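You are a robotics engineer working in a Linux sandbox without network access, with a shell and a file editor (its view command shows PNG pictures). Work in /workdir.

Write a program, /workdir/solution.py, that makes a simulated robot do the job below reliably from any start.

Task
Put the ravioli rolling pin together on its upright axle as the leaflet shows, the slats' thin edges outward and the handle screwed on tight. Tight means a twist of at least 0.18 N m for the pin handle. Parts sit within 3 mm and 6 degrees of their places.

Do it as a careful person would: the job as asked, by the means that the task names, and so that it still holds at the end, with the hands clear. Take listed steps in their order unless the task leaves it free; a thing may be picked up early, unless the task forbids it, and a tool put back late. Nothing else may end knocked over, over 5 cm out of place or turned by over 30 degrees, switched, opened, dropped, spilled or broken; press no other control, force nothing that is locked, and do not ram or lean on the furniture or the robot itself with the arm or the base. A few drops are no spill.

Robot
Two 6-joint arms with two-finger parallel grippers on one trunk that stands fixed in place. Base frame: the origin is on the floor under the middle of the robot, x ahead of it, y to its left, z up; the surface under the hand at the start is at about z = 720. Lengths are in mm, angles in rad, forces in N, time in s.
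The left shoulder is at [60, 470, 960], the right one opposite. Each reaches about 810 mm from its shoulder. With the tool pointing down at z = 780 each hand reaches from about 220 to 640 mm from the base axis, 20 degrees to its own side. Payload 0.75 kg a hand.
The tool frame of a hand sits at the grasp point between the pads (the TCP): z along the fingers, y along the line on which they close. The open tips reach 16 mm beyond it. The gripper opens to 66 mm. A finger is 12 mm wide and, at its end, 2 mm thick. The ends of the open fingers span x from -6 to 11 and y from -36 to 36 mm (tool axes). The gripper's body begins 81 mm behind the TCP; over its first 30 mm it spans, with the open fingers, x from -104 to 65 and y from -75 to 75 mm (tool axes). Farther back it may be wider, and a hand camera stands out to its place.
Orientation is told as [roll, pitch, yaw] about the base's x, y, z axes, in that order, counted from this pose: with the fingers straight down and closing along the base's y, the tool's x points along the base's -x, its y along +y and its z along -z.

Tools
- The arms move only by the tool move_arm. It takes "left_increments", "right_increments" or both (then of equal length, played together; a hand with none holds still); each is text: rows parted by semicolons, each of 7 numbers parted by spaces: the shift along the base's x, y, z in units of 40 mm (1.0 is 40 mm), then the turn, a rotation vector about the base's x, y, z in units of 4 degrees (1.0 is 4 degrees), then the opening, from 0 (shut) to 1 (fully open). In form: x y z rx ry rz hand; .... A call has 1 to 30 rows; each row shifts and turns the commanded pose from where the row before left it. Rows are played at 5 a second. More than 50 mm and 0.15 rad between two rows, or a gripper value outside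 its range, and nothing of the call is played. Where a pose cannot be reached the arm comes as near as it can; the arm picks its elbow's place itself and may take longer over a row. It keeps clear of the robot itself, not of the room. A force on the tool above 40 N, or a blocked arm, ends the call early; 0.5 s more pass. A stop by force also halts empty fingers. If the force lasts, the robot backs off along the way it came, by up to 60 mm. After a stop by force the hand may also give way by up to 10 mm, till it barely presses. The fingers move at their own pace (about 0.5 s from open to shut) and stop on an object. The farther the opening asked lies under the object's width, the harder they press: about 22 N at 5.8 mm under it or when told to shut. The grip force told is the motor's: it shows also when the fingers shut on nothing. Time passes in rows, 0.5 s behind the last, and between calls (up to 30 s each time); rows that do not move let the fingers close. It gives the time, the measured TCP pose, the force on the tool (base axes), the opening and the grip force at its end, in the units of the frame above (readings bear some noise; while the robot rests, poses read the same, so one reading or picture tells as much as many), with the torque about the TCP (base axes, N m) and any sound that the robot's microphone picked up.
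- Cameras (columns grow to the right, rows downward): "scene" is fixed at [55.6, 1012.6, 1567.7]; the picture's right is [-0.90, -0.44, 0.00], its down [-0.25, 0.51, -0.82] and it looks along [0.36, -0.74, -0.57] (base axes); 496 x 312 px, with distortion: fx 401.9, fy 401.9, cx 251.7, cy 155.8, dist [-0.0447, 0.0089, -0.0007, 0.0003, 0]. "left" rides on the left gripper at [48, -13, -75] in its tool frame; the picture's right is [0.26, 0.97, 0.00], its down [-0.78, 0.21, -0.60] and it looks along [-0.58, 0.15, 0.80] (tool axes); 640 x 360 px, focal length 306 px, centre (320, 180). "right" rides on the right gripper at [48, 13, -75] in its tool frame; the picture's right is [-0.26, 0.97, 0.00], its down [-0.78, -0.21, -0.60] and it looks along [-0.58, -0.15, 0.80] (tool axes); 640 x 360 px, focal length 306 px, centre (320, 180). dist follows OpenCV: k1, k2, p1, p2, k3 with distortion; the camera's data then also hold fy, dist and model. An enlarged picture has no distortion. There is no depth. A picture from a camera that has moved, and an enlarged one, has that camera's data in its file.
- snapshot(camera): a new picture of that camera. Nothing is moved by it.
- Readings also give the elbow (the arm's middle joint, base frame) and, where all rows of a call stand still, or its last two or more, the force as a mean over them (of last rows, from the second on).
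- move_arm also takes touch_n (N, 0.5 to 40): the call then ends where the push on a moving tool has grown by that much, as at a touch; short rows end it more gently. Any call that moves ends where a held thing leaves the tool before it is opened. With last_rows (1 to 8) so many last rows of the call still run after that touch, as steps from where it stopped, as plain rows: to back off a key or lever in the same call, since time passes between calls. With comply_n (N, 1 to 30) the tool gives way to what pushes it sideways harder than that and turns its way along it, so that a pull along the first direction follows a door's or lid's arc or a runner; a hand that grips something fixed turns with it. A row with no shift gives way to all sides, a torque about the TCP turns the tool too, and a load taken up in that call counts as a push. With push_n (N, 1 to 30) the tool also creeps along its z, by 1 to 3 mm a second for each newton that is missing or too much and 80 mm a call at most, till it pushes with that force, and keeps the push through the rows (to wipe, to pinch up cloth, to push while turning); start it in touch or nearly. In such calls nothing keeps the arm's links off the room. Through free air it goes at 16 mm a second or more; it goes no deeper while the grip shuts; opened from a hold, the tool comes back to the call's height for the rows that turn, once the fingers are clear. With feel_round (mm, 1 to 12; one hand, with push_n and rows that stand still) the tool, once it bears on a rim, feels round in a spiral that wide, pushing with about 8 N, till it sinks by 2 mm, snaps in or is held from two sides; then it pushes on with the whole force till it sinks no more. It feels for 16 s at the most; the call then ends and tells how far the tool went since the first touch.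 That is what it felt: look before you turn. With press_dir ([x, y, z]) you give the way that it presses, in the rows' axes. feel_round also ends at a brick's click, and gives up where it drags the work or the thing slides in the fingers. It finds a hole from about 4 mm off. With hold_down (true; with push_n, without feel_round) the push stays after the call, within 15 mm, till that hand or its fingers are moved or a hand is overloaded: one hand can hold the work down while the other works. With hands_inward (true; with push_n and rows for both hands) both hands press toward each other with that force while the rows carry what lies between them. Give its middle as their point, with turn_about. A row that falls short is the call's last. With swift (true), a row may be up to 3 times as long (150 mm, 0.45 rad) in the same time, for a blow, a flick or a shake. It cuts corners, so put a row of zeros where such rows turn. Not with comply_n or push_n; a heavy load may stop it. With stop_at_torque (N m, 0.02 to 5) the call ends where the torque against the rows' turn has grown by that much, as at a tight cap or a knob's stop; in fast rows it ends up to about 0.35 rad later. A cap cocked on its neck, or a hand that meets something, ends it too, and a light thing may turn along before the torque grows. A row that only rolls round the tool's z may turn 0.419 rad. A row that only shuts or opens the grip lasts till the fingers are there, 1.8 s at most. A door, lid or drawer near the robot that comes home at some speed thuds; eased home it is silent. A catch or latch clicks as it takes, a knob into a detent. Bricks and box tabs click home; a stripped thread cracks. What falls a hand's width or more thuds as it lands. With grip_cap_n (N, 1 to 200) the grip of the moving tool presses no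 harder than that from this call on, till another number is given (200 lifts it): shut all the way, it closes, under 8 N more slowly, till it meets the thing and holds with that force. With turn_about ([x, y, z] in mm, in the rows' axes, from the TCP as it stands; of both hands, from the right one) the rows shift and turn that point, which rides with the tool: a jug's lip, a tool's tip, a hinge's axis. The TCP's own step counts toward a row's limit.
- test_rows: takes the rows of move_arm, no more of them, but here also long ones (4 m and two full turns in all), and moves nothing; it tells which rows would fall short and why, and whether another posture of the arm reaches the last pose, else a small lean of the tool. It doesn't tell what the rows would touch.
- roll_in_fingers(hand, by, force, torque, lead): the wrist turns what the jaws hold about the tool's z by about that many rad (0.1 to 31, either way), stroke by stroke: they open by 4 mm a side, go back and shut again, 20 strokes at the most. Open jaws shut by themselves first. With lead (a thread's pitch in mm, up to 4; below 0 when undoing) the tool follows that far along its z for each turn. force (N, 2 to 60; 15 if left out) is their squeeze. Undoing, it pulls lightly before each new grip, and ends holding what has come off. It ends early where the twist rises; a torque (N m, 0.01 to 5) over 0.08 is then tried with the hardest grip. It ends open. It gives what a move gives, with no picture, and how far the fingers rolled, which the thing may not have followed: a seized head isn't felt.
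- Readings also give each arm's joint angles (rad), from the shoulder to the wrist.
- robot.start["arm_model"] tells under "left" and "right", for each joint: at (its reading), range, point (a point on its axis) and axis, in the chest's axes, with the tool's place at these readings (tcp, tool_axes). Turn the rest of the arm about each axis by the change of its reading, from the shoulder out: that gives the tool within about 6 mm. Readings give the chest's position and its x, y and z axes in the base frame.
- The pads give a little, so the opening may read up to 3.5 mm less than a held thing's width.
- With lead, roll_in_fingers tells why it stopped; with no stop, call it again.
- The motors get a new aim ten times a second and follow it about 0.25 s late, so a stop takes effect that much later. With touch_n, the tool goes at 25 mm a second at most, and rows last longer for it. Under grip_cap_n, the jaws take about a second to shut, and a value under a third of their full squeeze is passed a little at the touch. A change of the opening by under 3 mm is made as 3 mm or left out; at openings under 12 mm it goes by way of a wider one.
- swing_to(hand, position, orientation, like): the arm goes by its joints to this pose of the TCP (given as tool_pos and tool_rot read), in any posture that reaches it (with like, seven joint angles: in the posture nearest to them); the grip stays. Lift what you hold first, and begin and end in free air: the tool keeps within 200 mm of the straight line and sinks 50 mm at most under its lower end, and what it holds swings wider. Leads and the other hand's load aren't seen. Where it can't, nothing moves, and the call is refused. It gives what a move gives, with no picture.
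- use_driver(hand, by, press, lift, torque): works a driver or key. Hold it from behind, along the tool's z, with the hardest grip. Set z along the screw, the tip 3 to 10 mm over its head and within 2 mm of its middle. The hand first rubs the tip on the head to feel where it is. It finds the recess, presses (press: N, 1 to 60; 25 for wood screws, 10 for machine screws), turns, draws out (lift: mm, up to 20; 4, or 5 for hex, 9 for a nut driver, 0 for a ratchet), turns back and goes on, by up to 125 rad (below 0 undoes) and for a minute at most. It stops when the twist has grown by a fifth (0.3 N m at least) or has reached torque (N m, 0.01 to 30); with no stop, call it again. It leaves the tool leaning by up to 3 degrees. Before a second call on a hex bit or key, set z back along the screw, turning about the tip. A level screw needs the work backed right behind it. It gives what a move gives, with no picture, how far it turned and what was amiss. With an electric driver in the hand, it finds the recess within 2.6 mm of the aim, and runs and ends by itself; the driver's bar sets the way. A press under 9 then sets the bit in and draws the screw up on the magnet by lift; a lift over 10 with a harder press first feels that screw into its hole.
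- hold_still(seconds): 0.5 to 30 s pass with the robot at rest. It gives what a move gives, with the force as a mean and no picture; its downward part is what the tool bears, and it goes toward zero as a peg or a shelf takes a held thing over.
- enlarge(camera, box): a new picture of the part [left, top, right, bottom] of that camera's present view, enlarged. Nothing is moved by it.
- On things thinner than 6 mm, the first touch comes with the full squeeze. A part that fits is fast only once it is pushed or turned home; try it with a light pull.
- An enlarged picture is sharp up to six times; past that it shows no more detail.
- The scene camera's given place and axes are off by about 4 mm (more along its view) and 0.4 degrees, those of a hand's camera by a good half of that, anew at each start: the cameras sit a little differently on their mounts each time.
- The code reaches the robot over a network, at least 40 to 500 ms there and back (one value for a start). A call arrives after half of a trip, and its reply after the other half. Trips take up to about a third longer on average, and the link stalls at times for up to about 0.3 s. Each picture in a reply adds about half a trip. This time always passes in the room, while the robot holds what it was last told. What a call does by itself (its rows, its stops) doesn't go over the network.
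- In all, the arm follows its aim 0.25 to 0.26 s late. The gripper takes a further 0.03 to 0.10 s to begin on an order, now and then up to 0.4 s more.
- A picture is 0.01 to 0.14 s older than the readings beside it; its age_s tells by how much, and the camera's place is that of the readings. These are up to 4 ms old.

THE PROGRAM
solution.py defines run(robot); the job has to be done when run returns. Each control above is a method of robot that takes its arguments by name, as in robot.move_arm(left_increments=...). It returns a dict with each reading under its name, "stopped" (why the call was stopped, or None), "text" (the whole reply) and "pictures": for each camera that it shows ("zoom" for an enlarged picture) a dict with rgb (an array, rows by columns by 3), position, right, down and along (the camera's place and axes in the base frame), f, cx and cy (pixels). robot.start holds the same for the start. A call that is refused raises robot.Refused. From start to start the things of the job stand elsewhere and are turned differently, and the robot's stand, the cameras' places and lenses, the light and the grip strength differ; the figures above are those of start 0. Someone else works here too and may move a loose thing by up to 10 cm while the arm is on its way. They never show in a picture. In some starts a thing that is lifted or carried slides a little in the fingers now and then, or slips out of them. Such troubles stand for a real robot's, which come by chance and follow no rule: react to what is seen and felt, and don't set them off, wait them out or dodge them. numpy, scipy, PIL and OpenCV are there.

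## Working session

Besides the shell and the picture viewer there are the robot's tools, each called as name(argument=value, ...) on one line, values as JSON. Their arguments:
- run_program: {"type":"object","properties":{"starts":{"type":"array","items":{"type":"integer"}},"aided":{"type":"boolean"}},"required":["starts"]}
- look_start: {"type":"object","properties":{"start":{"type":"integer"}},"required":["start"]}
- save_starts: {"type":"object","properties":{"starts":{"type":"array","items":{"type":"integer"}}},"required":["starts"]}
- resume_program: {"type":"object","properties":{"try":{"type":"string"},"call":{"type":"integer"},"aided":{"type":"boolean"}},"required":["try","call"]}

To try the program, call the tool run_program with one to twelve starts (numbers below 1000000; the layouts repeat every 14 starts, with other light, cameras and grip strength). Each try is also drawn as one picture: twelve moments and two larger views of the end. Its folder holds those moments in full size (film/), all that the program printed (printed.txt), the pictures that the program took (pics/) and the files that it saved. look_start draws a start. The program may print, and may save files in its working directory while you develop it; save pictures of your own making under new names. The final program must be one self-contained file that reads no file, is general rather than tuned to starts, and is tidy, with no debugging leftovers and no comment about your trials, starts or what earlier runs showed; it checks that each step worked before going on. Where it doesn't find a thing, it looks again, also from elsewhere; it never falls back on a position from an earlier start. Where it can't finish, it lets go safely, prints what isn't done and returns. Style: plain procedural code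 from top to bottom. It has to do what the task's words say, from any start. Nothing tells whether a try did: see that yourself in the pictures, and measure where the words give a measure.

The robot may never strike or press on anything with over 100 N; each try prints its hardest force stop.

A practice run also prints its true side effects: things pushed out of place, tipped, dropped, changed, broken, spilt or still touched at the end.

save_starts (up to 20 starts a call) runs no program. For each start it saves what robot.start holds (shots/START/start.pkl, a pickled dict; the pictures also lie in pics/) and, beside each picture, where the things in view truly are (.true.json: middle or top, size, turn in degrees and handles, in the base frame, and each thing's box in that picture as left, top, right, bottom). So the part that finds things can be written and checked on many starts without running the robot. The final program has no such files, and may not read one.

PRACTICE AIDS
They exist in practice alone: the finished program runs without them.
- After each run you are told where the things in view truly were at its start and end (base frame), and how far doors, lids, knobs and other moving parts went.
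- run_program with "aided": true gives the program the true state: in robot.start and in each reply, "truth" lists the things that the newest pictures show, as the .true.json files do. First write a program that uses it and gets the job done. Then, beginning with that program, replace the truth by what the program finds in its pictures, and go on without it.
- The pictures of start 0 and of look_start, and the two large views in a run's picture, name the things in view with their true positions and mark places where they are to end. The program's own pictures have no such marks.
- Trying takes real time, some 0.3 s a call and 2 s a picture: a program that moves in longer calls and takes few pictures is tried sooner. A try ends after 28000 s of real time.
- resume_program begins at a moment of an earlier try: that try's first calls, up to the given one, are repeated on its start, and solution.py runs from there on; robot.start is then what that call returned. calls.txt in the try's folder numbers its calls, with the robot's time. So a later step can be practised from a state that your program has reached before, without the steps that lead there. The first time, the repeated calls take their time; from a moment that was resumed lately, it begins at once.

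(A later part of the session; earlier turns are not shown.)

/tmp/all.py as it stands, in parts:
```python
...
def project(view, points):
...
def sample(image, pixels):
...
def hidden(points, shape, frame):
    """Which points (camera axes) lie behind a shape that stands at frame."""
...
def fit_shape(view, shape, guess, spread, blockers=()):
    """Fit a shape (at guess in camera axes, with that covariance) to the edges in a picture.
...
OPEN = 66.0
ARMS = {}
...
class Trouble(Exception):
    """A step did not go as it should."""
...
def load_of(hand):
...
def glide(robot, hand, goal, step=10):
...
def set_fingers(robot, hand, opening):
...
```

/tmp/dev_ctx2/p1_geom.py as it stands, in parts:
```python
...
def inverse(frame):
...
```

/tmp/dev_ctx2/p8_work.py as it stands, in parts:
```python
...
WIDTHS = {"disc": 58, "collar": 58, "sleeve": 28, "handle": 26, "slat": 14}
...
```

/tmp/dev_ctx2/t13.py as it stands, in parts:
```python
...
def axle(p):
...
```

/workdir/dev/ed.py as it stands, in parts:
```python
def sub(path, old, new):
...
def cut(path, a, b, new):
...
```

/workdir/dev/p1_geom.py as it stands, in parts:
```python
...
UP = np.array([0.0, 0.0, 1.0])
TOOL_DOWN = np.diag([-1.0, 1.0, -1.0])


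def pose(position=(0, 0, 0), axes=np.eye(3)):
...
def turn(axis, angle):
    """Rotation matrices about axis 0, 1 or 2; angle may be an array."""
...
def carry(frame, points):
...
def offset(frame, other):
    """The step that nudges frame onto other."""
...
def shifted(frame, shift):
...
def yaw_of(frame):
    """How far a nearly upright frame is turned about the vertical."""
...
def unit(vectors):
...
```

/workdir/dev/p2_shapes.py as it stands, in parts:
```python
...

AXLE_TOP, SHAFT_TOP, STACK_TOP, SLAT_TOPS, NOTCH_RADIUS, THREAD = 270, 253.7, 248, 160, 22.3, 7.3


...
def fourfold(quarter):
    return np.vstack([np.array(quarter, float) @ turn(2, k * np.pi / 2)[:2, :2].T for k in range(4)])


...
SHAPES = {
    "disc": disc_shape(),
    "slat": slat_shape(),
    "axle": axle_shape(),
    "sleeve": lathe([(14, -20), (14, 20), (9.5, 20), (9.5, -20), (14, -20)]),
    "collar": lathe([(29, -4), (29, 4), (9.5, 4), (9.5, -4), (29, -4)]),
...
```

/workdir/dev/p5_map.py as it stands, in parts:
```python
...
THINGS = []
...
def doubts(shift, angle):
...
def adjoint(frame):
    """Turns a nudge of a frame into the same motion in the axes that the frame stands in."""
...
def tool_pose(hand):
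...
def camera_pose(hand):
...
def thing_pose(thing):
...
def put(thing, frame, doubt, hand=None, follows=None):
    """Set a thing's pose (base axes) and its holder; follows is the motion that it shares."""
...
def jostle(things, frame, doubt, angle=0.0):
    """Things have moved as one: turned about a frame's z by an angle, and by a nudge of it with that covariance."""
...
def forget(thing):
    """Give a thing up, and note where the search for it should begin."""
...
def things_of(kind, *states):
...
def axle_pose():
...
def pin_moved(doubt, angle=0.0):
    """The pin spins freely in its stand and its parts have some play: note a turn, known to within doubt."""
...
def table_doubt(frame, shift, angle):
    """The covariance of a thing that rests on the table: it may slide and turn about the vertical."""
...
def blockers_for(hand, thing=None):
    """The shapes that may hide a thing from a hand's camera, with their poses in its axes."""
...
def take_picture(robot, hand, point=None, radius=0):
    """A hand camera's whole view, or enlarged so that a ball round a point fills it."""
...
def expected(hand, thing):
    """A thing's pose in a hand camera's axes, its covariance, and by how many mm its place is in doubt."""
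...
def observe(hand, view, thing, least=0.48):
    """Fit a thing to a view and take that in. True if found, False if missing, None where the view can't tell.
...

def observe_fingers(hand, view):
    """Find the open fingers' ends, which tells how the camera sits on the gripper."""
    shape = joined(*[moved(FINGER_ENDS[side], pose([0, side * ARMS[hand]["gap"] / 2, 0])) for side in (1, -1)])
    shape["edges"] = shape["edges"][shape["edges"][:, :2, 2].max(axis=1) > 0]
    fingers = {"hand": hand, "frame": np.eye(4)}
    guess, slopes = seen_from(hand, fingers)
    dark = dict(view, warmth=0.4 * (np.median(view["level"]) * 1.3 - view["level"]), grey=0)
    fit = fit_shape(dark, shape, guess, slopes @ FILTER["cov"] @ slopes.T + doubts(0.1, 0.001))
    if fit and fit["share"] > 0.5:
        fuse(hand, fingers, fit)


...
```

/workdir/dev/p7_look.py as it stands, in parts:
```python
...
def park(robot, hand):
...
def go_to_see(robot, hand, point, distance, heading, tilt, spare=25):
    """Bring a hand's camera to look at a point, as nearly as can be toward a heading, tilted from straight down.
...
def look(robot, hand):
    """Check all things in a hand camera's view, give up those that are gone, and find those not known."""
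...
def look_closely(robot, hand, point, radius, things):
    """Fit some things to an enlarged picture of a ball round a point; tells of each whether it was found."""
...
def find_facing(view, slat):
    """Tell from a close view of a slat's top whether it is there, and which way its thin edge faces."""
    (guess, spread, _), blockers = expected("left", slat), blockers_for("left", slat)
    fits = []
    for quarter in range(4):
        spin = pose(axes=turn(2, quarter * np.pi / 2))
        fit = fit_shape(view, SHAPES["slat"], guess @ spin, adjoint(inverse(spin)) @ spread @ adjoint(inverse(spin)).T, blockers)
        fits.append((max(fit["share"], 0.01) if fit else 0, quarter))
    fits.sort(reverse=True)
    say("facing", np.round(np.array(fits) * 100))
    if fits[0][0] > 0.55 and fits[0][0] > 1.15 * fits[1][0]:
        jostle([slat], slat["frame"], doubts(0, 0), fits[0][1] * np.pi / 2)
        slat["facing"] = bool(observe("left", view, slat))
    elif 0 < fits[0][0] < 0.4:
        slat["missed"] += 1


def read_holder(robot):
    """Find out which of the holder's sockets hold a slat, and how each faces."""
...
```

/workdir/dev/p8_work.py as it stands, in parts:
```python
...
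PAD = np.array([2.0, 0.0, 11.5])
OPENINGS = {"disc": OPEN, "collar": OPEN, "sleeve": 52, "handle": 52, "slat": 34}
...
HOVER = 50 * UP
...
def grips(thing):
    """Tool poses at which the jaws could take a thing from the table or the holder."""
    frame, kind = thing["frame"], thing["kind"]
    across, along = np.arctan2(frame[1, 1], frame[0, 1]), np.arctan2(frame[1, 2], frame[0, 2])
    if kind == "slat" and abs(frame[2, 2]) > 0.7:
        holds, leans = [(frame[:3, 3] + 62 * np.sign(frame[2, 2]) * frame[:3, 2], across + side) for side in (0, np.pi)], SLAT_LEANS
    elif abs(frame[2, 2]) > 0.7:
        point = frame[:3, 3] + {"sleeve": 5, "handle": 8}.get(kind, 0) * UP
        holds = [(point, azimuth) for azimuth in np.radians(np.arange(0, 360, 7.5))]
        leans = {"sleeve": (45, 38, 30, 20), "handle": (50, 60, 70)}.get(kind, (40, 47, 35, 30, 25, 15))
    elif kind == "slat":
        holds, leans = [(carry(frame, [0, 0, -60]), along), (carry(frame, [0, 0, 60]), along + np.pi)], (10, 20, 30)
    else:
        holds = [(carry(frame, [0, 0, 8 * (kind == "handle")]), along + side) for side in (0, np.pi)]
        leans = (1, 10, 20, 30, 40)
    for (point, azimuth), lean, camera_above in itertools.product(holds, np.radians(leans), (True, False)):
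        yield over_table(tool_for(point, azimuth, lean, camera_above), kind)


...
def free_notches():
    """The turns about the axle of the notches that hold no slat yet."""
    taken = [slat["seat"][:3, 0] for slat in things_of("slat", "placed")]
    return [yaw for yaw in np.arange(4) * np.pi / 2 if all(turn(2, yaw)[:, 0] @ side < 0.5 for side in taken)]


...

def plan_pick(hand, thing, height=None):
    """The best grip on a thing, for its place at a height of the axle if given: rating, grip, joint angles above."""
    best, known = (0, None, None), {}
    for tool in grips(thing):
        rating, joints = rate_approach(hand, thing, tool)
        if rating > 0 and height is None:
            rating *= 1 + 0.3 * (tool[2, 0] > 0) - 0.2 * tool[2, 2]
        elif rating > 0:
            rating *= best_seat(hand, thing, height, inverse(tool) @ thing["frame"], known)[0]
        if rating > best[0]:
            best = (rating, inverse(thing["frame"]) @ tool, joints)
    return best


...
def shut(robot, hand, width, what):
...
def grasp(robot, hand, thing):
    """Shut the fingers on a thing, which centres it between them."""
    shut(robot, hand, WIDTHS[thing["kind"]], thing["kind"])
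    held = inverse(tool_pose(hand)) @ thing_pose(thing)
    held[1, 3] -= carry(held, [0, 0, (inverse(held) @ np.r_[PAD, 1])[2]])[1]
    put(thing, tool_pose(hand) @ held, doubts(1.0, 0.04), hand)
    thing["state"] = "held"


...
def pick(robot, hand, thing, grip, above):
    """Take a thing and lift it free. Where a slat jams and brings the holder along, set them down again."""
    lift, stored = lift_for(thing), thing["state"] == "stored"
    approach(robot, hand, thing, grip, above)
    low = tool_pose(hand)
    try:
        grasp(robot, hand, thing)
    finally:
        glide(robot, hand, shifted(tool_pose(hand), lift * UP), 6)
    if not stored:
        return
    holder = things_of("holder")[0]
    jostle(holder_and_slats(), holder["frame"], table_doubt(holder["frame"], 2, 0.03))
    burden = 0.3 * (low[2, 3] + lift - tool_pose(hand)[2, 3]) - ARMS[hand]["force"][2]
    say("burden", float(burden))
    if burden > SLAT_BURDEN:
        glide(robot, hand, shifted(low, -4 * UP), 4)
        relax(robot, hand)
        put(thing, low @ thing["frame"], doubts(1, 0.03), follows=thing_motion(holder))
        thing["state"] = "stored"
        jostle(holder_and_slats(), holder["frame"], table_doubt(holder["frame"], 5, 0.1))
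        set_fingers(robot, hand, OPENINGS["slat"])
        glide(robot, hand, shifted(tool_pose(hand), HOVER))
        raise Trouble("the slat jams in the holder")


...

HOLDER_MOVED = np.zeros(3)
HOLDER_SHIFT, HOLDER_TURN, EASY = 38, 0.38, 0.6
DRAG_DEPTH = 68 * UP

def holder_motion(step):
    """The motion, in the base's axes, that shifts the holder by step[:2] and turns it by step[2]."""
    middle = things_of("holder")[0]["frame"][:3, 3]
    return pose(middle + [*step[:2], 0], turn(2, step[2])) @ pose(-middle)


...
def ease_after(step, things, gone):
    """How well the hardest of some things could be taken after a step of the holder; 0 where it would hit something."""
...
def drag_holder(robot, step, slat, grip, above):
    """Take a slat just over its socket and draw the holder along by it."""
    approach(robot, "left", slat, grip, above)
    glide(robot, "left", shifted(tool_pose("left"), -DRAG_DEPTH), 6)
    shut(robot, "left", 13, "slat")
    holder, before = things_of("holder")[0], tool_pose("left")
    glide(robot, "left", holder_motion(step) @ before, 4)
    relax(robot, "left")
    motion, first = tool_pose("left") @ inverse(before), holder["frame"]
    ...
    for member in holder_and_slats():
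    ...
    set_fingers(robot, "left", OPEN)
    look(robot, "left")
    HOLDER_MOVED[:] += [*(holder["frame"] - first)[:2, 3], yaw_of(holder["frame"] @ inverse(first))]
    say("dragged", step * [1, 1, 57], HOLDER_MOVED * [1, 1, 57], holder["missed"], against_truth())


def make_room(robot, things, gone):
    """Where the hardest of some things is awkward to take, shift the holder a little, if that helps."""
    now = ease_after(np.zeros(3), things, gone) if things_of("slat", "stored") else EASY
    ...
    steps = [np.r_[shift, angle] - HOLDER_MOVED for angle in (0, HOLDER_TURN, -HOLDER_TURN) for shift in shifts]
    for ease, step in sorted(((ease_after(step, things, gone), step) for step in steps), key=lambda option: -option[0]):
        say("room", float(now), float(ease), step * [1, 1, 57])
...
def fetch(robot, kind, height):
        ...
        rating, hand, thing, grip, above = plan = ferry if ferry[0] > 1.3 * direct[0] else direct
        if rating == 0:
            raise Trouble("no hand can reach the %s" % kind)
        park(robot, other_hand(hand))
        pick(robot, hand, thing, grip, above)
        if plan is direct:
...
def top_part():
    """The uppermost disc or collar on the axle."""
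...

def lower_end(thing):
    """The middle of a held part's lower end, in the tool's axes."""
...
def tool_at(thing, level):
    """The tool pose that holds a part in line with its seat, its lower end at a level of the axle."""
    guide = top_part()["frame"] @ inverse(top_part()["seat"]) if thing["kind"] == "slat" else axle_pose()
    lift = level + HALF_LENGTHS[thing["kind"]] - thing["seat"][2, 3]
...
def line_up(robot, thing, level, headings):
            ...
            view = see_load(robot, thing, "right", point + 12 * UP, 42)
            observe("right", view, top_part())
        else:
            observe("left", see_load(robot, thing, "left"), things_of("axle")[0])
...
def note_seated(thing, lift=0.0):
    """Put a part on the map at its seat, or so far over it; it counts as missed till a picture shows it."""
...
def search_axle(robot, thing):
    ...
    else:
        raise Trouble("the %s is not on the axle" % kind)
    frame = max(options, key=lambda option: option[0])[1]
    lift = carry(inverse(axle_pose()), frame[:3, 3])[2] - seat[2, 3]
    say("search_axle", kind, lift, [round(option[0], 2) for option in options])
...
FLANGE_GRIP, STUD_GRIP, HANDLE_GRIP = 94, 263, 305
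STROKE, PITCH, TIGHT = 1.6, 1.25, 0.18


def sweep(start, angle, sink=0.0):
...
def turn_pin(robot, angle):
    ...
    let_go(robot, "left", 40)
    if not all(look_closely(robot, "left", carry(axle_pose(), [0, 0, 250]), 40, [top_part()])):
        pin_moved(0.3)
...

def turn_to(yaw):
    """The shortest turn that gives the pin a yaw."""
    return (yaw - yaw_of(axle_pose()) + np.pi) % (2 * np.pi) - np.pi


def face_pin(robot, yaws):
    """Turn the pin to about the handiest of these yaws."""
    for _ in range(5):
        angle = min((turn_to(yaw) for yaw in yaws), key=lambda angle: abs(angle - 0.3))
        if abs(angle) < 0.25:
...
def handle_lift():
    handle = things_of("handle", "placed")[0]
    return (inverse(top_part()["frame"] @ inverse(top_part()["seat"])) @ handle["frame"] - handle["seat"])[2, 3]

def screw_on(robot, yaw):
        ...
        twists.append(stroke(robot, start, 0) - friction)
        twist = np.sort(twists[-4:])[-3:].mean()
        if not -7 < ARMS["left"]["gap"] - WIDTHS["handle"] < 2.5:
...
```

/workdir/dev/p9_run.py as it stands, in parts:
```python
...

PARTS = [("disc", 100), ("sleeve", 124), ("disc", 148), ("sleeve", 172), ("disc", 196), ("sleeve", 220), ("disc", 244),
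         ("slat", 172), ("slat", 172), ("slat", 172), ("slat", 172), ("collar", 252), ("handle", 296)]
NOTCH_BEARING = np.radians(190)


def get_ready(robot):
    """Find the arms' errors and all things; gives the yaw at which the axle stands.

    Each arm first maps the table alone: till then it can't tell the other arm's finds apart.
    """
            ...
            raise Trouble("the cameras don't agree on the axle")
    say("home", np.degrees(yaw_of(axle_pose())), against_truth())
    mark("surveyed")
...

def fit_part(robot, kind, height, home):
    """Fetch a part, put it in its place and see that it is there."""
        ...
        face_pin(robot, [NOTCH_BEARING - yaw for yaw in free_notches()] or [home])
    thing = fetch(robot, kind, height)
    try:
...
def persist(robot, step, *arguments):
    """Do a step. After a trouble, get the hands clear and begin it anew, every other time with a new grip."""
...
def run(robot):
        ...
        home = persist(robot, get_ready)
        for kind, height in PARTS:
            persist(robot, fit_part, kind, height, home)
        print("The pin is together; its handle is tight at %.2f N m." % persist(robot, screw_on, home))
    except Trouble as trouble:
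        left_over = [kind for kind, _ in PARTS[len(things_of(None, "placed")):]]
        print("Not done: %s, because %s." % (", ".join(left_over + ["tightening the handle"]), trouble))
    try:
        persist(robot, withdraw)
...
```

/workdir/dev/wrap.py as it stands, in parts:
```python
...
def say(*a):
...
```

```bash
cd /workdir && cat > /tmp/e3.py <<'E'
exec(open('/workdir/dev/ed.py').read())
sub('p5_map.py','''def observe_fingers(hand, view):''','''def try_turns(hand, view, thing, angles):
    """Fit an upright thing to a view as if it were turned by each of these angles: shares and turns found, the best first."""
    (guess, spread, _), blockers = expected(hand, thing), blockers_for(hand, thing)
    fits, upward = [], np.sign(thing["frame"][2, 2])
    for angle in angles:
        spin = pose(axes=turn(2, upward * angle))
        fit = fit_shape(view, SHAPES[thing["kind"]], guess @ spin, adjoint(spin).T @ spread @ adjoint(spin), blockers)
        fits.append((max(fit["share"], 0.01), angle + upward * offset(guess @ spin, fit["frame"])[5]) if fit else (0, angle))
    return sorted(fits, reverse=True)


def observe_fingers(hand, view):''')
cut('p7_look.py','''    (guess, spread, _), blockers = expected("left", slat)''','''        slat["facing"] = bool''','''    fits = try_turns("left", view, slat, QUARTERS)
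    say("facing", np.round(np.array(fits) * 100).ravel())
    if fits[0][0] > 0.55 and fits[0][0] > 1.15 * fits[1][0]:
        jostle([slat], slat["frame"], doubts(0, 0), fits[0][1])
''')
sub('p1_geom.py','''TOOL_DOWN = np.diag([-1.0, 1.0, -1.0])
''','''TOOL_DOWN = np.diag([-1.0, 1.0, -1.0])
QUARTERS = np.arange(4) * np.pi / 2
''')
sub('p2_shapes.py','''@ turn(2, k * np.pi / 2)[:2, :2].T for k in range(4)])''','''@ turn(2, angle)[:2, :2].T for angle in QUARTERS])''')
sub('p8_work.py','''    return [yaw for yaw in np.arange(4) * np.pi / 2 if all(''','''    return [yaw for yaw in QUARTERS if all(''')
sub('p8_work.py','''def plan_pick(hand, thing, height=None):''','''def as_gripped(thing, tool):
    """A thing's pose in the tool's axes once the jaws have shut: they centre it, and square a slat to the pads."""
    held = inverse(tool) @ thing["frame"]
    if thing["kind"] == "slat":
        held = held @ pose(axes=turn(2, np.arctan(held[1, 1] / held[1, 0])))
    held[1, 3] -= carry(held, [0, 0, carry(inverse(held), PAD)[2]])[1]
    return held


def plan_pick(hand, thing, height=None):''')
sub('p8_work.py','''height, inverse(tool) @ thing["frame"], known)[0]''','''height, as_gripped(thing, tool), known)[0]''')
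sub('p8_work.py','''    """Shut the fingers on a thing, which centres it between them."""
    shut(robot, hand, WIDTHS[thing["kind"]], thing["kind"])
    held = inverse(tool_pose(hand)) @ thing_pose(thing)
    held[1, 3] -= carry(held, [0, 0, (inverse(held) @ np.r_[PAD, 1])[2]])[1]
    put(thing, tool_pose(hand) @ held, doubts(1.0, 0.04), hand)
''','''    shut(robot, hand, WIDTHS[thing["kind"]], thing["kind"])
    put(thing, tool_pose(hand) @ as_gripped(thing, tool_pose(hand)), doubts(1.0, 0.04), hand)
''')
sub('p8_work.py','''table_doubt(holder["frame"], 5, 0.1))
        set_fingers(robot, hand, OPENINGS["slat"])
        glide(robot, hand, shifted(tool_pose(hand), HOVER))
''','''table_doubt(holder["frame"], 8, 0.1))
        set_fingers(robot, hand, OPENINGS["slat"])
        glide(robot, hand, shifted(tool_pose(hand), HOVER))
        set_fingers(robot, hand, OPEN)
        look(robot, hand)
''')
sub('p8_work.py','''HOLDER_MOVED = np.zeros(3)
''','''HOLDER_HOME = np.zeros(3)
''')
sub('p8_work.py','''def holder_motion(step):''','''def holder_moved():
    """How far the holder is shifted and turned from its home, which is reckoned from the axle."""
    frame = things_of("holder")[0]["frame"]
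    moved = np.r_[(frame - axle_pose())[:2, 3], yaw_of(frame)] - HOLDER_HOME
    return np.r_[moved[:2], (moved[2] + np.pi / 4) % (np.pi / 2) - np.pi / 4]


def holder_motion(step):''')
sub('p8_work.py','''    HOLDER_MOVED[:] += [*(holder["frame"] - first)[:2, 3], yaw_of(holder["frame"] @ inverse(first))]
    say("dragged", step * [1, 1, 57], HOLDER_MOVED * [1, 1, 57],''','''    say("dragged", step * [1, 1, 57], holder_moved() * [1, 1, 57],''')
cut('p8_work.py','''    """Where the hardest of some things is awkward''','''    for ease, step in sorted(((ease_after''','''    """Shift the holder a little where that makes the hardest of some things easier to take, or where it has strayed."""
    if not things_of("slat", "stored"):
        return
    strayed = np.hypot(*holder_moved()[:2]) > HOLDER_SHIFT + 5 or abs(holder_moved()[2]) > HOLDER_TURN + 0.07
    now = 0 if strayed else ease_after(np.zeros(3), things, gone)
    if now == EASY:
        return
    read_holder(robot)
    toward = unit((ARMS["left"]["shoulder"] - things_of("holder")[0]["frame"][:3, 3])[:2])
    shifts = [np.zeros(2)] + [HOLDER_SHIFT * turn(2, angle)[:2, :2] @ toward for angle in (0, 0.7, -0.7, 1.4, -1.4)]
    steps = [(0.6 if strayed else 1) * np.r_[shift, angle] - holder_moved()
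             for angle in (0, HOLDER_TURN, -HOLDER_TURN) for shift in shifts]
''')
sub('p8_work.py','''        if rating == 0:
            raise Trouble("no hand can reach''','''        if rating == 0:
            for thing in things_of(kind, "loose"):
                forget(thing)
            raise Trouble("no hand can reach''')
sub('p8_work.py','''def lower_end(thing):''','''def notches_pose():
    """The axle's pose as the top disc tells it, which has some play on the shaft."""
    return top_part()["frame"] @ inverse(top_part()["seat"])


def find_turn(hand, view):
    """Find the top disc in a close view, however far the pin has spun; tells whether it was found."""
    if observe(hand, view, top_part(), 0.7):
        return True
    pin_moved(0.08)
    share, angle = try_turns(hand, view, top_part(), np.radians(np.arange(-40, 50, 10)))[0]
    say("find_turn", float(share), float(np.degrees(angle)))
    pin_moved(0.05, angle * (share > 0.6))
    return observe(hand, view, top_part(), 0.6)


def notch_vote(view, seat):
    """Whether a close view shows a slat's end flush in a notch: 1 for yes, -1 for no and 0 where it is hidden."""
    guess = inverse(camera_pose("left")) @ notches_pose() @ seat
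    blockers = [blocker for blocker in blockers_for("left") if blocker[0] is not SHAPES["slat"]]
    fit = fit_shape(view, SHAPES["slat"], guess, doubts([0.6, 0.6, 0.3], [0.002, 0.002, 0.04]), blockers)
    end, beside = [np.median(sample(view["level"], project(view, carry(guess, [(x, y, 76) for x in (-3, 0, 3) for y in (-aside, aside)]))))
                   for aside in (0.6, 9)]
    say("  notch", fit and float(fit["share"]), float(end / beside))
    return 0 if fit is None else 1 if fit["share"] > 0.55 and end > 0.85 * beside else -1


def read_notches(robot):
    """Look at the top disc till it is clear how the pin is turned and which notches hold a slat; set the map by that."""
    notches = [pose(axes=turn(2, yaw)) @ pose([NOTCH_RADIUS, 0, SLAT_HEIGHT]) for yaw in QUARTERS]
    votes = np.array([0 if yaw in free_notches() else 2 for yaw in QUARTERS])
    park(robot, "right")
    for number, heading in enumerate((-0.5, -1.4, 0.1, -1.0, -0.3)):
        top = carry(axle_pose(), [0, 0, STACK_TOP])
        if number or np.linalg.norm(camera_pose("left")[:3, 3] - top) > 220:
            go_to_see(robot, "left", top, 170, heading, 0.55)
            look(robot, "left")
        view = take_picture(robot, "left", top, 40)
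        if find_turn("left", view):
            votes += [notch_vote(view, seat) for seat in notches]
            if ((votes > 1) | (votes < 0)).all():
                break
    else:
        raise Trouble("the top disc's notches can't be made out")
    say("notches", number, votes)
    THINGS[:] = [thing for thing in THINGS if (thing["kind"], thing["state"]) != ("slat", "placed")]
    for seat in itertools.compress(notches, votes > 0):
        note_seated({"kind": "slat", "seat": seat})


def lower_end(thing):''')
sub('p8_work.py','''    guide = top_part()["frame"] @ inverse(top_part()["seat"]) if''','''    guide = notches_pose() if''')
sub('p8_work.py','''    return (inverse(top_part()["frame"] @ inverse(top_part()["seat"])) @ handle["frame"]''','''    return (inverse(notches_pose()) @ handle["frame"]''')
sub('p8_work.py','''            observe("right", view, top_part())
''','''            if thing["kind"] == "slat":
                find_turn("right", view)
            else:
                observe("right", view, top_part())
''')
sub('p8_work.py','''    else:
        raise Trouble("the %s is not on the axle" % kind)
''','''    else:
        if kind == "slat":
            read_notches(robot)
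        raise Trouble("the %s is not to be seen on the axle" % kind)
''')
cut('p8_work.py','''    if not all(look_closely(robot, "left", carry(axle_pose(), [0, 0, 250]), 40''','''

def turn_to''','''    pin_moved(0.06)
    read_notches(robot)
''')
sub('p8_work.py','''def face_pin(robot, yaws):
    """Turn the pin to about the handiest of these yaws."""
    for _ in range(5):
''','''def face_pin(robot, home):
    """Turn the pin till a free notch faces the robot, or with none left back to its home yaw."""
    for _ in range(5):
        yaws = [NOTCH_BEARING - yaw for yaw in free_notches()] or [home]
''')
sub('p8_work.py','''STROKE, PITCH, TIGHT = 1.6, 1.25, 0.18
''','''STROKE, PITCH, TIGHT = 1.6, 1.25, 0.18
NOTCH_BEARING = np.radians(190)
''')
sub('p8_work.py','''np.sort(twists[-4:])[-3:].mean()''','''np.sort(twists)[-3:].mean()''')
sub('p2_shapes.py','''AXLE_TOP, SHAFT_TOP, STACK_TOP, SLAT_TOPS, NOTCH_RADIUS, THREAD = 270, 253.7, 248, 160, 22.3, 7.3
''','''AXLE_TOP, SHAFT_TOP, STACK_TOP, SLAT_HEIGHT, SLAT_TOPS = 270, 253.7, 248, 172, 160
NOTCH_RADIUS, THREAD = 22.3, 7.3
''')
cut('p9_run.py','PARTS = ','def get_ready','''PARTS = [("disc", 100), ("sleeve", 124), ("disc", 148), ("sleeve", 172), ("disc", 196), ("sleeve", 220), ("disc", 244),
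         *4 * [("slat", SLAT_HEIGHT)], ("collar", 252), ("handle", 296)]


def parts_left():
    return PARTS[len(things_of(None, "placed")):]


''')
sub('p9_run.py','''    say("home", np.degrees''','''    HOLDER_HOME[:] += holder_moved()
    say("home", np.degrees''')
cut('p9_run.py','def fit_part','''    thing = fetch''','''def fit_part(robot, home):
    """Fetch the next part, put it in its place and see that it is there."""
    if not load_of("left") and parts_left()[0][0] in ("slat", "collar"):
        face_pin(robot, home)
    kind, height = parts_left()[0]
''')
sub('p9_run.py','''        for kind, height in PARTS:
            persist(robot, fit_part, kind, height, home)
''','''        while parts_left():
            persist(robot, fit_part, home)
''')
sub('p9_run.py','''        left_over = [kind for kind, _ in PARTS[len(things_of(None, "placed")):]]
        print("Not done: %s, because %s." % (", ".join(left_over + ["tightening the handle"]), trouble))
''','''        left_over = [kind for kind, _ in parts_left()] + ["tightening the handle"]
        print("Not done: %s, because %s." % (", ".join(left_over), trouble))
''')
E
python3 /tmp/e3.py && ./build.sh
```

```text
unused ['finger_shape', 'run']
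2223 solution.py
```

```bash
cd /workdir && cat build.sh && wc -l dev/p*.py dev/fake.py dev/wrap.py && cat allfake.sh && ls runs | tail -30
```

```text
#!/bin/bash
# build.sh            -> final program;  build.sh dev [x.py] -> with logging harness (and an experiment)
cd /workdir
cat dev/p[0-9]_*.py > /tmp/all.py
if [ "$1" = dev ]; then cat /tmp/all.py dev/wrap.py $2 > solution.py; else grep -v '^ *\(say\|mark\)(' /tmp/all.py > solution.py; fi
python3 -m py_compile solution.py && python3 dev/undef.py; wc -l solution.py
    63 dev/p1_geom.py
   103 dev/p2_shapes.py
   164 dev/p3_edges.py
   108 dev/p4_arm.py
   428 dev/p5_map.py
   285 dev/p6_move.py
   119 dev/p7_look.py
   868 dev/p8_work.py
   111 dev/p9_run.py
    77 dev/fake.py
    80 dev/wrap.py
  2406 total
#!/bin/bash
cd /workdir; export OMP_NUM_THREADS=1
L=${@:-$(seq 0 13)}
echo $L | tr ' ' '\n' | xargs -P2 -I{} sh -c 'python3 dev/fake.py {} > /tmp/fake{}.txt 2>&1'; for i in $L; do grep -v '^  \|^Trace\|^KeyError\|^$\|^During\|^The pin' /tmp/fake$i.txt | tail -8; done
026_start4
026_start5
026_start6
026_start7
026_start8
026_start9
027_start1
027_start10
027_start11
027_start12
027_start2
027_start3
027_start4
027_start5
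027_start6
027_start7
027_start8
027_start9
028_start14
028_start15
028_start17
028_start19
028_start20
028_start21
028_start22
028_start23
028_start24
028_start25
028_start26
028_start27
```

```bash
cd /workdir && cat dev/p1_geom.py dev/p2_shapes.py dev/p3_edges.py
```

```text
import itertools

import cv2
import numpy as np
from numpy.linalg import inv as inverse
from scipy.spatial.transform import Rotation

# ---------------------------------------------------------------- poses (4 x 4, mm and rad)

UP = np.array([0.0, 0.0, 1.0])
TOOL_DOWN = np.diag([-1.0, 1.0, -1.0])
QUARTERS = np.arange(4) * np.pi / 2


def pose(position=(0, 0, 0), axes=np.eye(3)):
    result = np.eye(4)
    result[:3, :3], result[:3, 3] = axes, position
    return result


def turn(axis, angle):
    """Rotation matrices about axis 0, 1 or 2; angle may be an array."""
    result = np.zeros(np.shape(angle) + (3, 3))
    a, b = (axis + 1) % 3, (axis + 2) % 3
    result[..., axis, axis] = 1
    result[..., a, a] = result[..., b, b] = np.cos(angle)
    result[..., b, a] = np.sin(angle)
    result[..., a, b] = -np.sin(angle)
    return result


def carry(frame, points):
    return np.asarray(points, float) @ frame[:3, :3].T + frame[:3, 3]


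def nudge(frame, step):
    """The frame shifted by step[:3] and turned by step[3:], in its own axes."""
    return frame @ pose(step[:3], cv2.Rodrigues(np.array(step[3:], float))[0])


def offset(frame, other):
    """The step that nudges frame onto other."""
    between = inverse(frame) @ other
    return np.r_[between[:3, 3], Rotation.from_matrix(between[:3, :3]).as_rotvec()]


def shifted(frame, shift):
    return pose(frame[:3, 3] + shift, frame[:3, :3])


def yaw_of(frame):
    """How far a nearly upright frame is turned about the vertical."""
    return np.arctan2(frame[1, 0] - frame[0, 1], frame[0, 0] + frame[1, 1])


def unit(vectors):
    return vectors / (np.linalg.norm(vectors, axis=-1, keepdims=True) + 1e-12)


def tool_axes(azimuth, lean, camera_above):
    """Tool axes that lean from straight down toward an azimuth, the jaws closing level."""
    return turn(2, azimuth) @ turn(1, np.pi - lean) @ turn(2, np.pi * camera_above)

# ---------------------------------------------------------------- shapes of the parts

AXLE_TOP, SHAFT_TOP, STACK_TOP, SLAT_HEIGHT, SLAT_TOPS = 270, 253.7, 248, 172, 160
NOTCH_RADIUS, THREAD = 22.3, 7.3


def loft(rings):
    """A surface through rings of points: up the outside, then down the inside.

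    It holds each edge with the normals of its two faces, and triangles to test what it hides.
    A flat band may be any polygon with holes: its triangles carry signs that cancel outside it.
    """
    rings = np.array(rings, float)
    ahead = np.roll(rings, -1, axis=1)
    a, b, c, d = rings[:-1], ahead[:-1], ahead[1:], rings[1:]
    normals = np.cross(c - a, d - b)
    flat = np.ptp(np.concatenate([a, d], axis=1)[..., 2], axis=1) < 1e-9
    normals[flat] = normals[flat].sum(axis=1, keepdims=True) * UP
    normals = unit(normals)
    count = len(normals) - (not np.allclose(rings[0], rings[-1]))
    edges = np.concatenate([
        np.stack([a, d, normals, np.roll(normals, 1, axis=1)], axis=2),
        np.stack([d, c, normals, np.roll(normals, -1, axis=0)], axis=2)[:count]]).reshape(-1, 4, 3)
    faces = np.concatenate([np.stack([a, b, c, normals], axis=2), np.stack([a, c, d, normals], axis=2)]).reshape(-1, 4, 3)
    area = np.einsum("ij,ij->i", np.cross(faces[:, 1] - faces[:, 0], faces[:, 2] - faces[:, 0]), faces[:, 3])
    real = (np.linalg.norm(edges[:, 1] - edges[:, 0], axis=1) > 1e-6) & (np.einsum("ij,ij->i", edges[:, 2], edges[:, 3]) < 0.99999)
    return {"edges": edges[real], "faces": faces[abs(area) > 1e-6], "signs": np.sign(area[abs(area) > 1e-6])}


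def joined(*shapes):
    return {key: np.concatenate([shape[key] for shape in shapes]) for key in shapes[0]}


def moved(shape, frame):
    edges, faces = shape["edges"] @ frame[:3, :3].T, shape["faces"] @ frame[:3, :3].T
    edges[:, :2] += frame[:3, 3]
    faces[:, :3] += frame[:3, 3]
    return {"edges": edges, "faces": faces, "signs": shape["signs"]}


def ring(outline, z):
    return np.c_[np.array(outline, float), np.full(len(outline), z)]


def fourfold(quarter):
    return np.vstack([np.array(quarter, float) @ turn(2, angle)[:2, :2].T for angle in QUARTERS])


def circle(radius, count=32):
    angles = np.arange(count) * 2 * np.pi / count
    return radius * np.c_[np.cos(angles), np.sin(angles)]


def lathe(profile):
    return loft([ring(circle(radius), z) for radius, z in profile])


def prism(levels):
    """A closed solid through (outline, z) levels."""
    middle = [np.tile(np.mean(levels[i][0], axis=0), (len(levels[i][0]), 1)) for i in (0, -1)]
    return loft([ring(middle[0], levels[0][1])] + [ring(*level) for level in levels] + [ring(middle[1], levels[-1][1])])


def disc_shape():
    arc = np.linspace(0.092, np.pi / 2 - 0.092, 8)
    rim = fourfold(np.vstack([[(15.2, -5.8), (15.2, 5.8)], 29 * np.c_[np.cos(arc), np.sin(arc)]]))
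    hole = fourfold(np.c_[np.full(10, 7.15), np.linspace(-7.15, 7.15, 11)[:-1]])
    return loft([ring(rim, -4), ring(rim, 4), ring(hole, 4), ring(hole, -4), ring(rim, -4)])


def slat_shape():
    body = [(-7, -5.5), (7, -2), (7, 2), (-7, 5.5)]
    end = [(-5.3, -4), (5.3, -1.1), (5.3, 1.1), (-5.3, 4)]
    return prism([(end, -75.8), (body, -70.3), (body, 70.3), (end, 75.8)])


def axle_shape():
    stand = [(0, 0), (50, 0), (50, 7.6), (27, 7.6), (27, 57.3), (13, 57.3), (13, 64), (10.5, 76), (15, 88)]
    shaft, top = fourfold([(6.95, -6), (6.95, 6)]), fourfold([(5, -4.1), (5, 4.1)])
    return joined(lathe(stand + [(29, 88), (29, 96), (0, 96)]), prism([(shaft, 96), (shaft, 250.6), (top, 253.7)]),
                  lathe([(0, 253.7), (3.75, 253.7), (3.75, 268), (3, 270), (0, 270)]))


def finger_shape(side, whole):
    """A finger in the tool's axes, from its pad: all of it, or only the straight end."""
    levels = [(-66, -25, 29, 7, 33), (-57, -25, 33, 7, 33), (-47, -25, 29, 6, 30)][:3 * whole]
    levels += [(-36, -20.3, 17.8, 5.2, 24.7), (16, -1.8, 9, 0, 0.05)]
    return prism([(np.array([(x0, y0 * side), (x1, y0 * side), (x1, y1 * side), (x0, y1 * side)])[::side], z)
                  for z, x0, x1, y0, y1 in levels])


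FINGERS = {side: finger_shape(side, True) for side in (1, -1)}
FINGER_ENDS = {side: finger_shape(side, False) for side in (1, -1)}
SHAPES = {
    "disc": disc_shape(),
    "slat": slat_shape(),
    "axle": axle_shape(),
    "sleeve": lathe([(14, -20), (14, 20), (9.5, 20), (9.5, -20), (14, -20)]),
    "collar": lathe([(29, -4), (29, 4), (9.5, 4), (9.5, -4), (29, -4)]),
    "handle": lathe([(0, -40), (15, -40), (10.5, -28), (13, -16), (13, 34), (9.5, 40), (0, 40)]),
    "holder": prism([(fourfold([(50, 50)]), 0), (fourfold([(50, 50)]), 55)]),
}

# ---------------------------------------------------------------- fitting shapes to pictures

DICE = np.random.default_rng(0)


def prepare(picture):
    """A picture with what the fits need: its colours, and how much warmer than grey they are."""
    rgb = cv2.GaussianBlur(picture["rgb"].astype(np.float32) / 255, (0, 0), 0.8)
    level = rgb.mean(axis=2)
    warmth = (rgb[..., 0] - rgb[..., 2]) / (3 * level + 0.12)
    return {"rgb": rgb, "level": level, "warmth": warmth, "f": picture["f"],
            "centre": np.array([picture["cx"], picture["cy"]]) - 0.5, "size": np.array(level.shape[::-1]),
            "read": pose(picture["position"], Rotation.from_matrix(
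                np.array([picture["right"], picture["down"], picture["along"]]).T).as_matrix())}


def project(view, points):
    return points[..., :2] / np.maximum(points[..., 2:], 1.0) * view["f"] + view["centre"]


def sample(image, pixels):
    flat = pixels.reshape(len(pixels), -1, 2).astype(np.float32)
    values = cv2.remap(image, flat, None, cv2.INTER_LINEAR, borderMode=cv2.BORDER_REPLICATE)
    return values.reshape(pixels.shape[:-1] + image.shape[2:])


def hidden(points, shape, frame):
    """Which points (camera axes) lie behind a shape that stands at frame."""
    eye = inverse(frame)[:3, 3]
    facing = np.einsum("ij,ij->i", eye - shape["faces"][:, 0], shape["faces"][:, 3]) > 1e-6
    corners = carry(frame, shape["faces"][facing, :3])
    if len(corners) == 0:
        return np.zeros(len(points), bool)
    nearer = points - 0.3 * unit(points)
    shares = (np.linalg.inv(corners.transpose(0, 2, 1)).reshape(-1, 3) @ nearer.T).reshape(len(corners), 3, -1)
    behind = (shares.min(axis=1) > 0) & (shares.sum(axis=1) > 1)
    return shape["signs"][facing] @ behind > 0.5


def outline(view, shape, frame, blockers=(), count=260):
    """Points on the visible edges of a shape, their directions, and which are on its silhouette.

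    On the silhouette the direction is such that edge_normals points away from the shape.
    """
    start, end, first, second = shape["edges"].transpose(1, 0, 2)
    sight = inverse(frame)[:3, 3] - start
    front = np.c_[np.einsum("ij,ij->i", sight, first), np.einsum("ij,ij->i", sight, second)] > 0
    rim = front[:, 0] != front[:, 1]
    used = rim | (front[:, 0] & (np.einsum("ij,ij->i", first, second) < 0.83))
    start, end, rim, outward = start[used], end[used], rim[used], (first + second)[used]
    lengths = np.r_[0, np.cumsum(np.linalg.norm(np.cross(end - start, unit(sight[used])), axis=1) + 1e-9)]
    places = np.interp((np.arange(6 * count) + 0.5) * lengths[-1] / (6 * count), lengths, np.arange(len(lengths)))
    index = places.astype(int)
    points = start[index] + (places - index)[:, None] * (end - start)[index]
    pixels = project(view, carry(frame, points))
    keep = np.flatnonzero(((pixels > 3) & (pixels < view["size"] - 4)).all(axis=1) & (carry(frame, points)[:, 2] > 15))
    keep = keep[::max(1, len(keep) // count)]
    for other, where in [(shape, frame), *blockers]:
        keep = keep[~hidden(carry(frame, points[keep]), other, where)]
    index = index[keep]
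    along = unit(end - start)[index]
    along *= np.sign(np.einsum("ij,ij->i", np.cross(along, sight[used][index]), outward[index]) + 1e-12)[:, None]
    return points[keep], along, rim[index]


def edge_normals(view, frame, points, along):
    pixels = project(view, carry(frame, points))
    tangent = unit(project(view, carry(frame, points + 0.1 * along)) - pixels)
    return pixels, np.c_[-tangent[:, 1], tangent[:, 0]]


def edge_strength(view, pixels, normals, rim, span):
    """How much the picture looks like a part's edge across these pixels (0 to 1).

    pixels is edges x trials x 2. A silhouette counts more where the inside is the warmer side.
    """
    inner, outer = pixels - span * normals[:, None], pixels + span * normals[:, None]
    levels = sample(view["level"], inner), sample(view["level"], outer)
    contrast = abs(levels[0] - levels[1]) / (levels[0] + levels[1] + 0.1)
    warmer = sample(view["warmth"], inner) - sample(view["warmth"], outer)
    wooden = np.clip((sample(view["warmth"], inner) - view.get("grey", 0)) / 0.06, 0.25, 1)
    return wooden * np.tanh(4 * contrast + np.where(rim[:, None], 8 * np.maximum(warmer, 0), 0))


def search_pose(view, frame, spread, points, along, rim):
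    """The nudge within a covariance that lays the edges best on the picture, from coarse to fine."""
    few = slice(None, None, max(1, len(points) // 70))
    pixels, normals = edge_normals(view, frame, points[few], along[few])
    root = np.linalg.cholesky(spread)
    slopes = pixel_slopes(view, frame, points[few]) @ root
    _, sizes, axes = np.linalg.svd(np.einsum("ni,nij->nj", normals, slopes), full_matrices=False)
    sizes, slopes = sizes / np.sqrt(len(pixels)) + 1e-9, slopes @ axes.T
    span = max(1.5, 0.45 * sizes[:2].mean())
    trials = np.vstack([np.zeros(6), 1.3 * DICE.normal(size=(int(np.clip(150 * np.prod(1 + sizes / span), 200, 5000)), 6))])
    trials *= sizes > 0.3 * span
    while True:
        scores = edge_strength(view, pixels[:, None] + (slopes @ trials.T).transpose(0, 2, 1), normals, rim[few], span)
        order = np.argsort(0.003 * (trials ** 2).sum(axis=1) - scores.mean(axis=0))
        if span <= 1.5:
            return root @ axes.T @ trials[order[0]]
        span = max(1.5, 0.7 * span)
        trials = np.repeat(trials[order[:40]], 25, axis=0)
        trials[np.arange(1000) % 25 > 0] += DICE.normal(size=(960, 6)) * np.minimum(0.5, 0.6 * span / sizes)


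def edge_candidates(view, pixels, normals, rim, reach):
    """The four strongest edges across each pixel: their distances along the normal, and strengths."""
    steps = np.arange(-reach - 2, reach + 3)
    line = pixels[:, None] + steps[:, None] * normals[:, None]
    aside = 1.3 * normals[:, None, ::-1] * [1, -1]
    colours = sum(sample(view["rgb"], line + k * aside) for k in (-1, 0, 1))
    slope = np.linalg.norm(colours[:, 2:] - colours[:, :-2], axis=2)
    left, middle, right = slope[:, :-2], slope[:, 1:-1], slope[:, 2:]
    peak = (middle > left) & (middle >= right)
    strength = peak * edge_strength(view, line[:, 2:-2], normals, rim, 2.0)
    places = steps[2:-2] + peak * 0.5 * (left - right) / np.minimum(left - 2 * middle + right, -1e-9)
    order = np.argsort(-strength, axis=1)[:, :4]
    return np.take_along_axis(places, order, 1), np.take_along_axis(strength, order, 1)


def pixel_slopes(view, frame, points):
    """How the pixels of points move with a nudge of their frame: points x 2 x 6."""
    seen = carry(frame, points)
    lens = np.zeros((len(points), 2, 3))
    lens[:, 0, 0] = lens[:, 1, 1] = 1
    lens[:, :, 2] = -seen[:, :2] / seen[:, 2:]
    lens = (lens * view["f"] / seen[:, 2, None, None]) @ frame[:3, :3]
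    return np.concatenate([lens, np.cross(points[:, None], lens)], axis=2)


def fit_shape(view, shape, guess, spread, blockers=()):
    """Fit a shape (at guess in camera axes, with that covariance) to the edges in a picture.

    Gives its pose, what the edges alone tell (information and pull about that pose) and the
    share of its visible edges that were found; None where too little of it is in view.
    """
    points, along, rim = outline(view, shape, guess, blockers)
    if len(points) < 25:
        return None
    prior = np.linalg.inv(spread)
    frame = nudge(guess, search_pose(view, guess, spread, points, along, rim))
    scale = view["f"] / np.median(carry(guess, points)[:, 2])
    grain = 0.45 + 0.035 * scale
    for width in np.geomspace(2 + 0.3 * scale, 1.6 * grain, 4):
        points, along, rim = outline(view, shape, frame, blockers)
        if len(points) < 25:
            return None
        origin, normals = edge_normals(view, frame, points, along)
        places, strength = edge_candidates(view, origin, normals, rim, int(2.5 * width) + 2)
        for _ in range(4):
            moved = np.einsum("ij,ij->i", project(view, carry(frame, points)) - origin, normals)
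            misses = places - moved[:, None]
            support = strength / (1 + (misses / width) ** 2) ** 2
            miss = np.take_along_axis(misses, support.argmax(axis=1)[:, None], 1)[:, 0]
            support = support.max(axis=1)
            rows = np.einsum("ni,nij->nj", normals, pixel_slopes(view, frame, points))
            weights = support / grain ** 2 * min(1, 30 / len(points))
            information, pull = rows.T @ (weights[:, None] * rows), rows.T @ (weights * miss)
            step = np.linalg.solve(information + prior, pull + prior @ offset(frame, guess))
            frame = nudge(frame, step)
    found = (support > 0.12) & (abs(miss) < 1.5 * width)
    return {"frame": frame, "information": information, "pull": pull - information @ step,
            "share": found.mean(), "count": len(points)}
```

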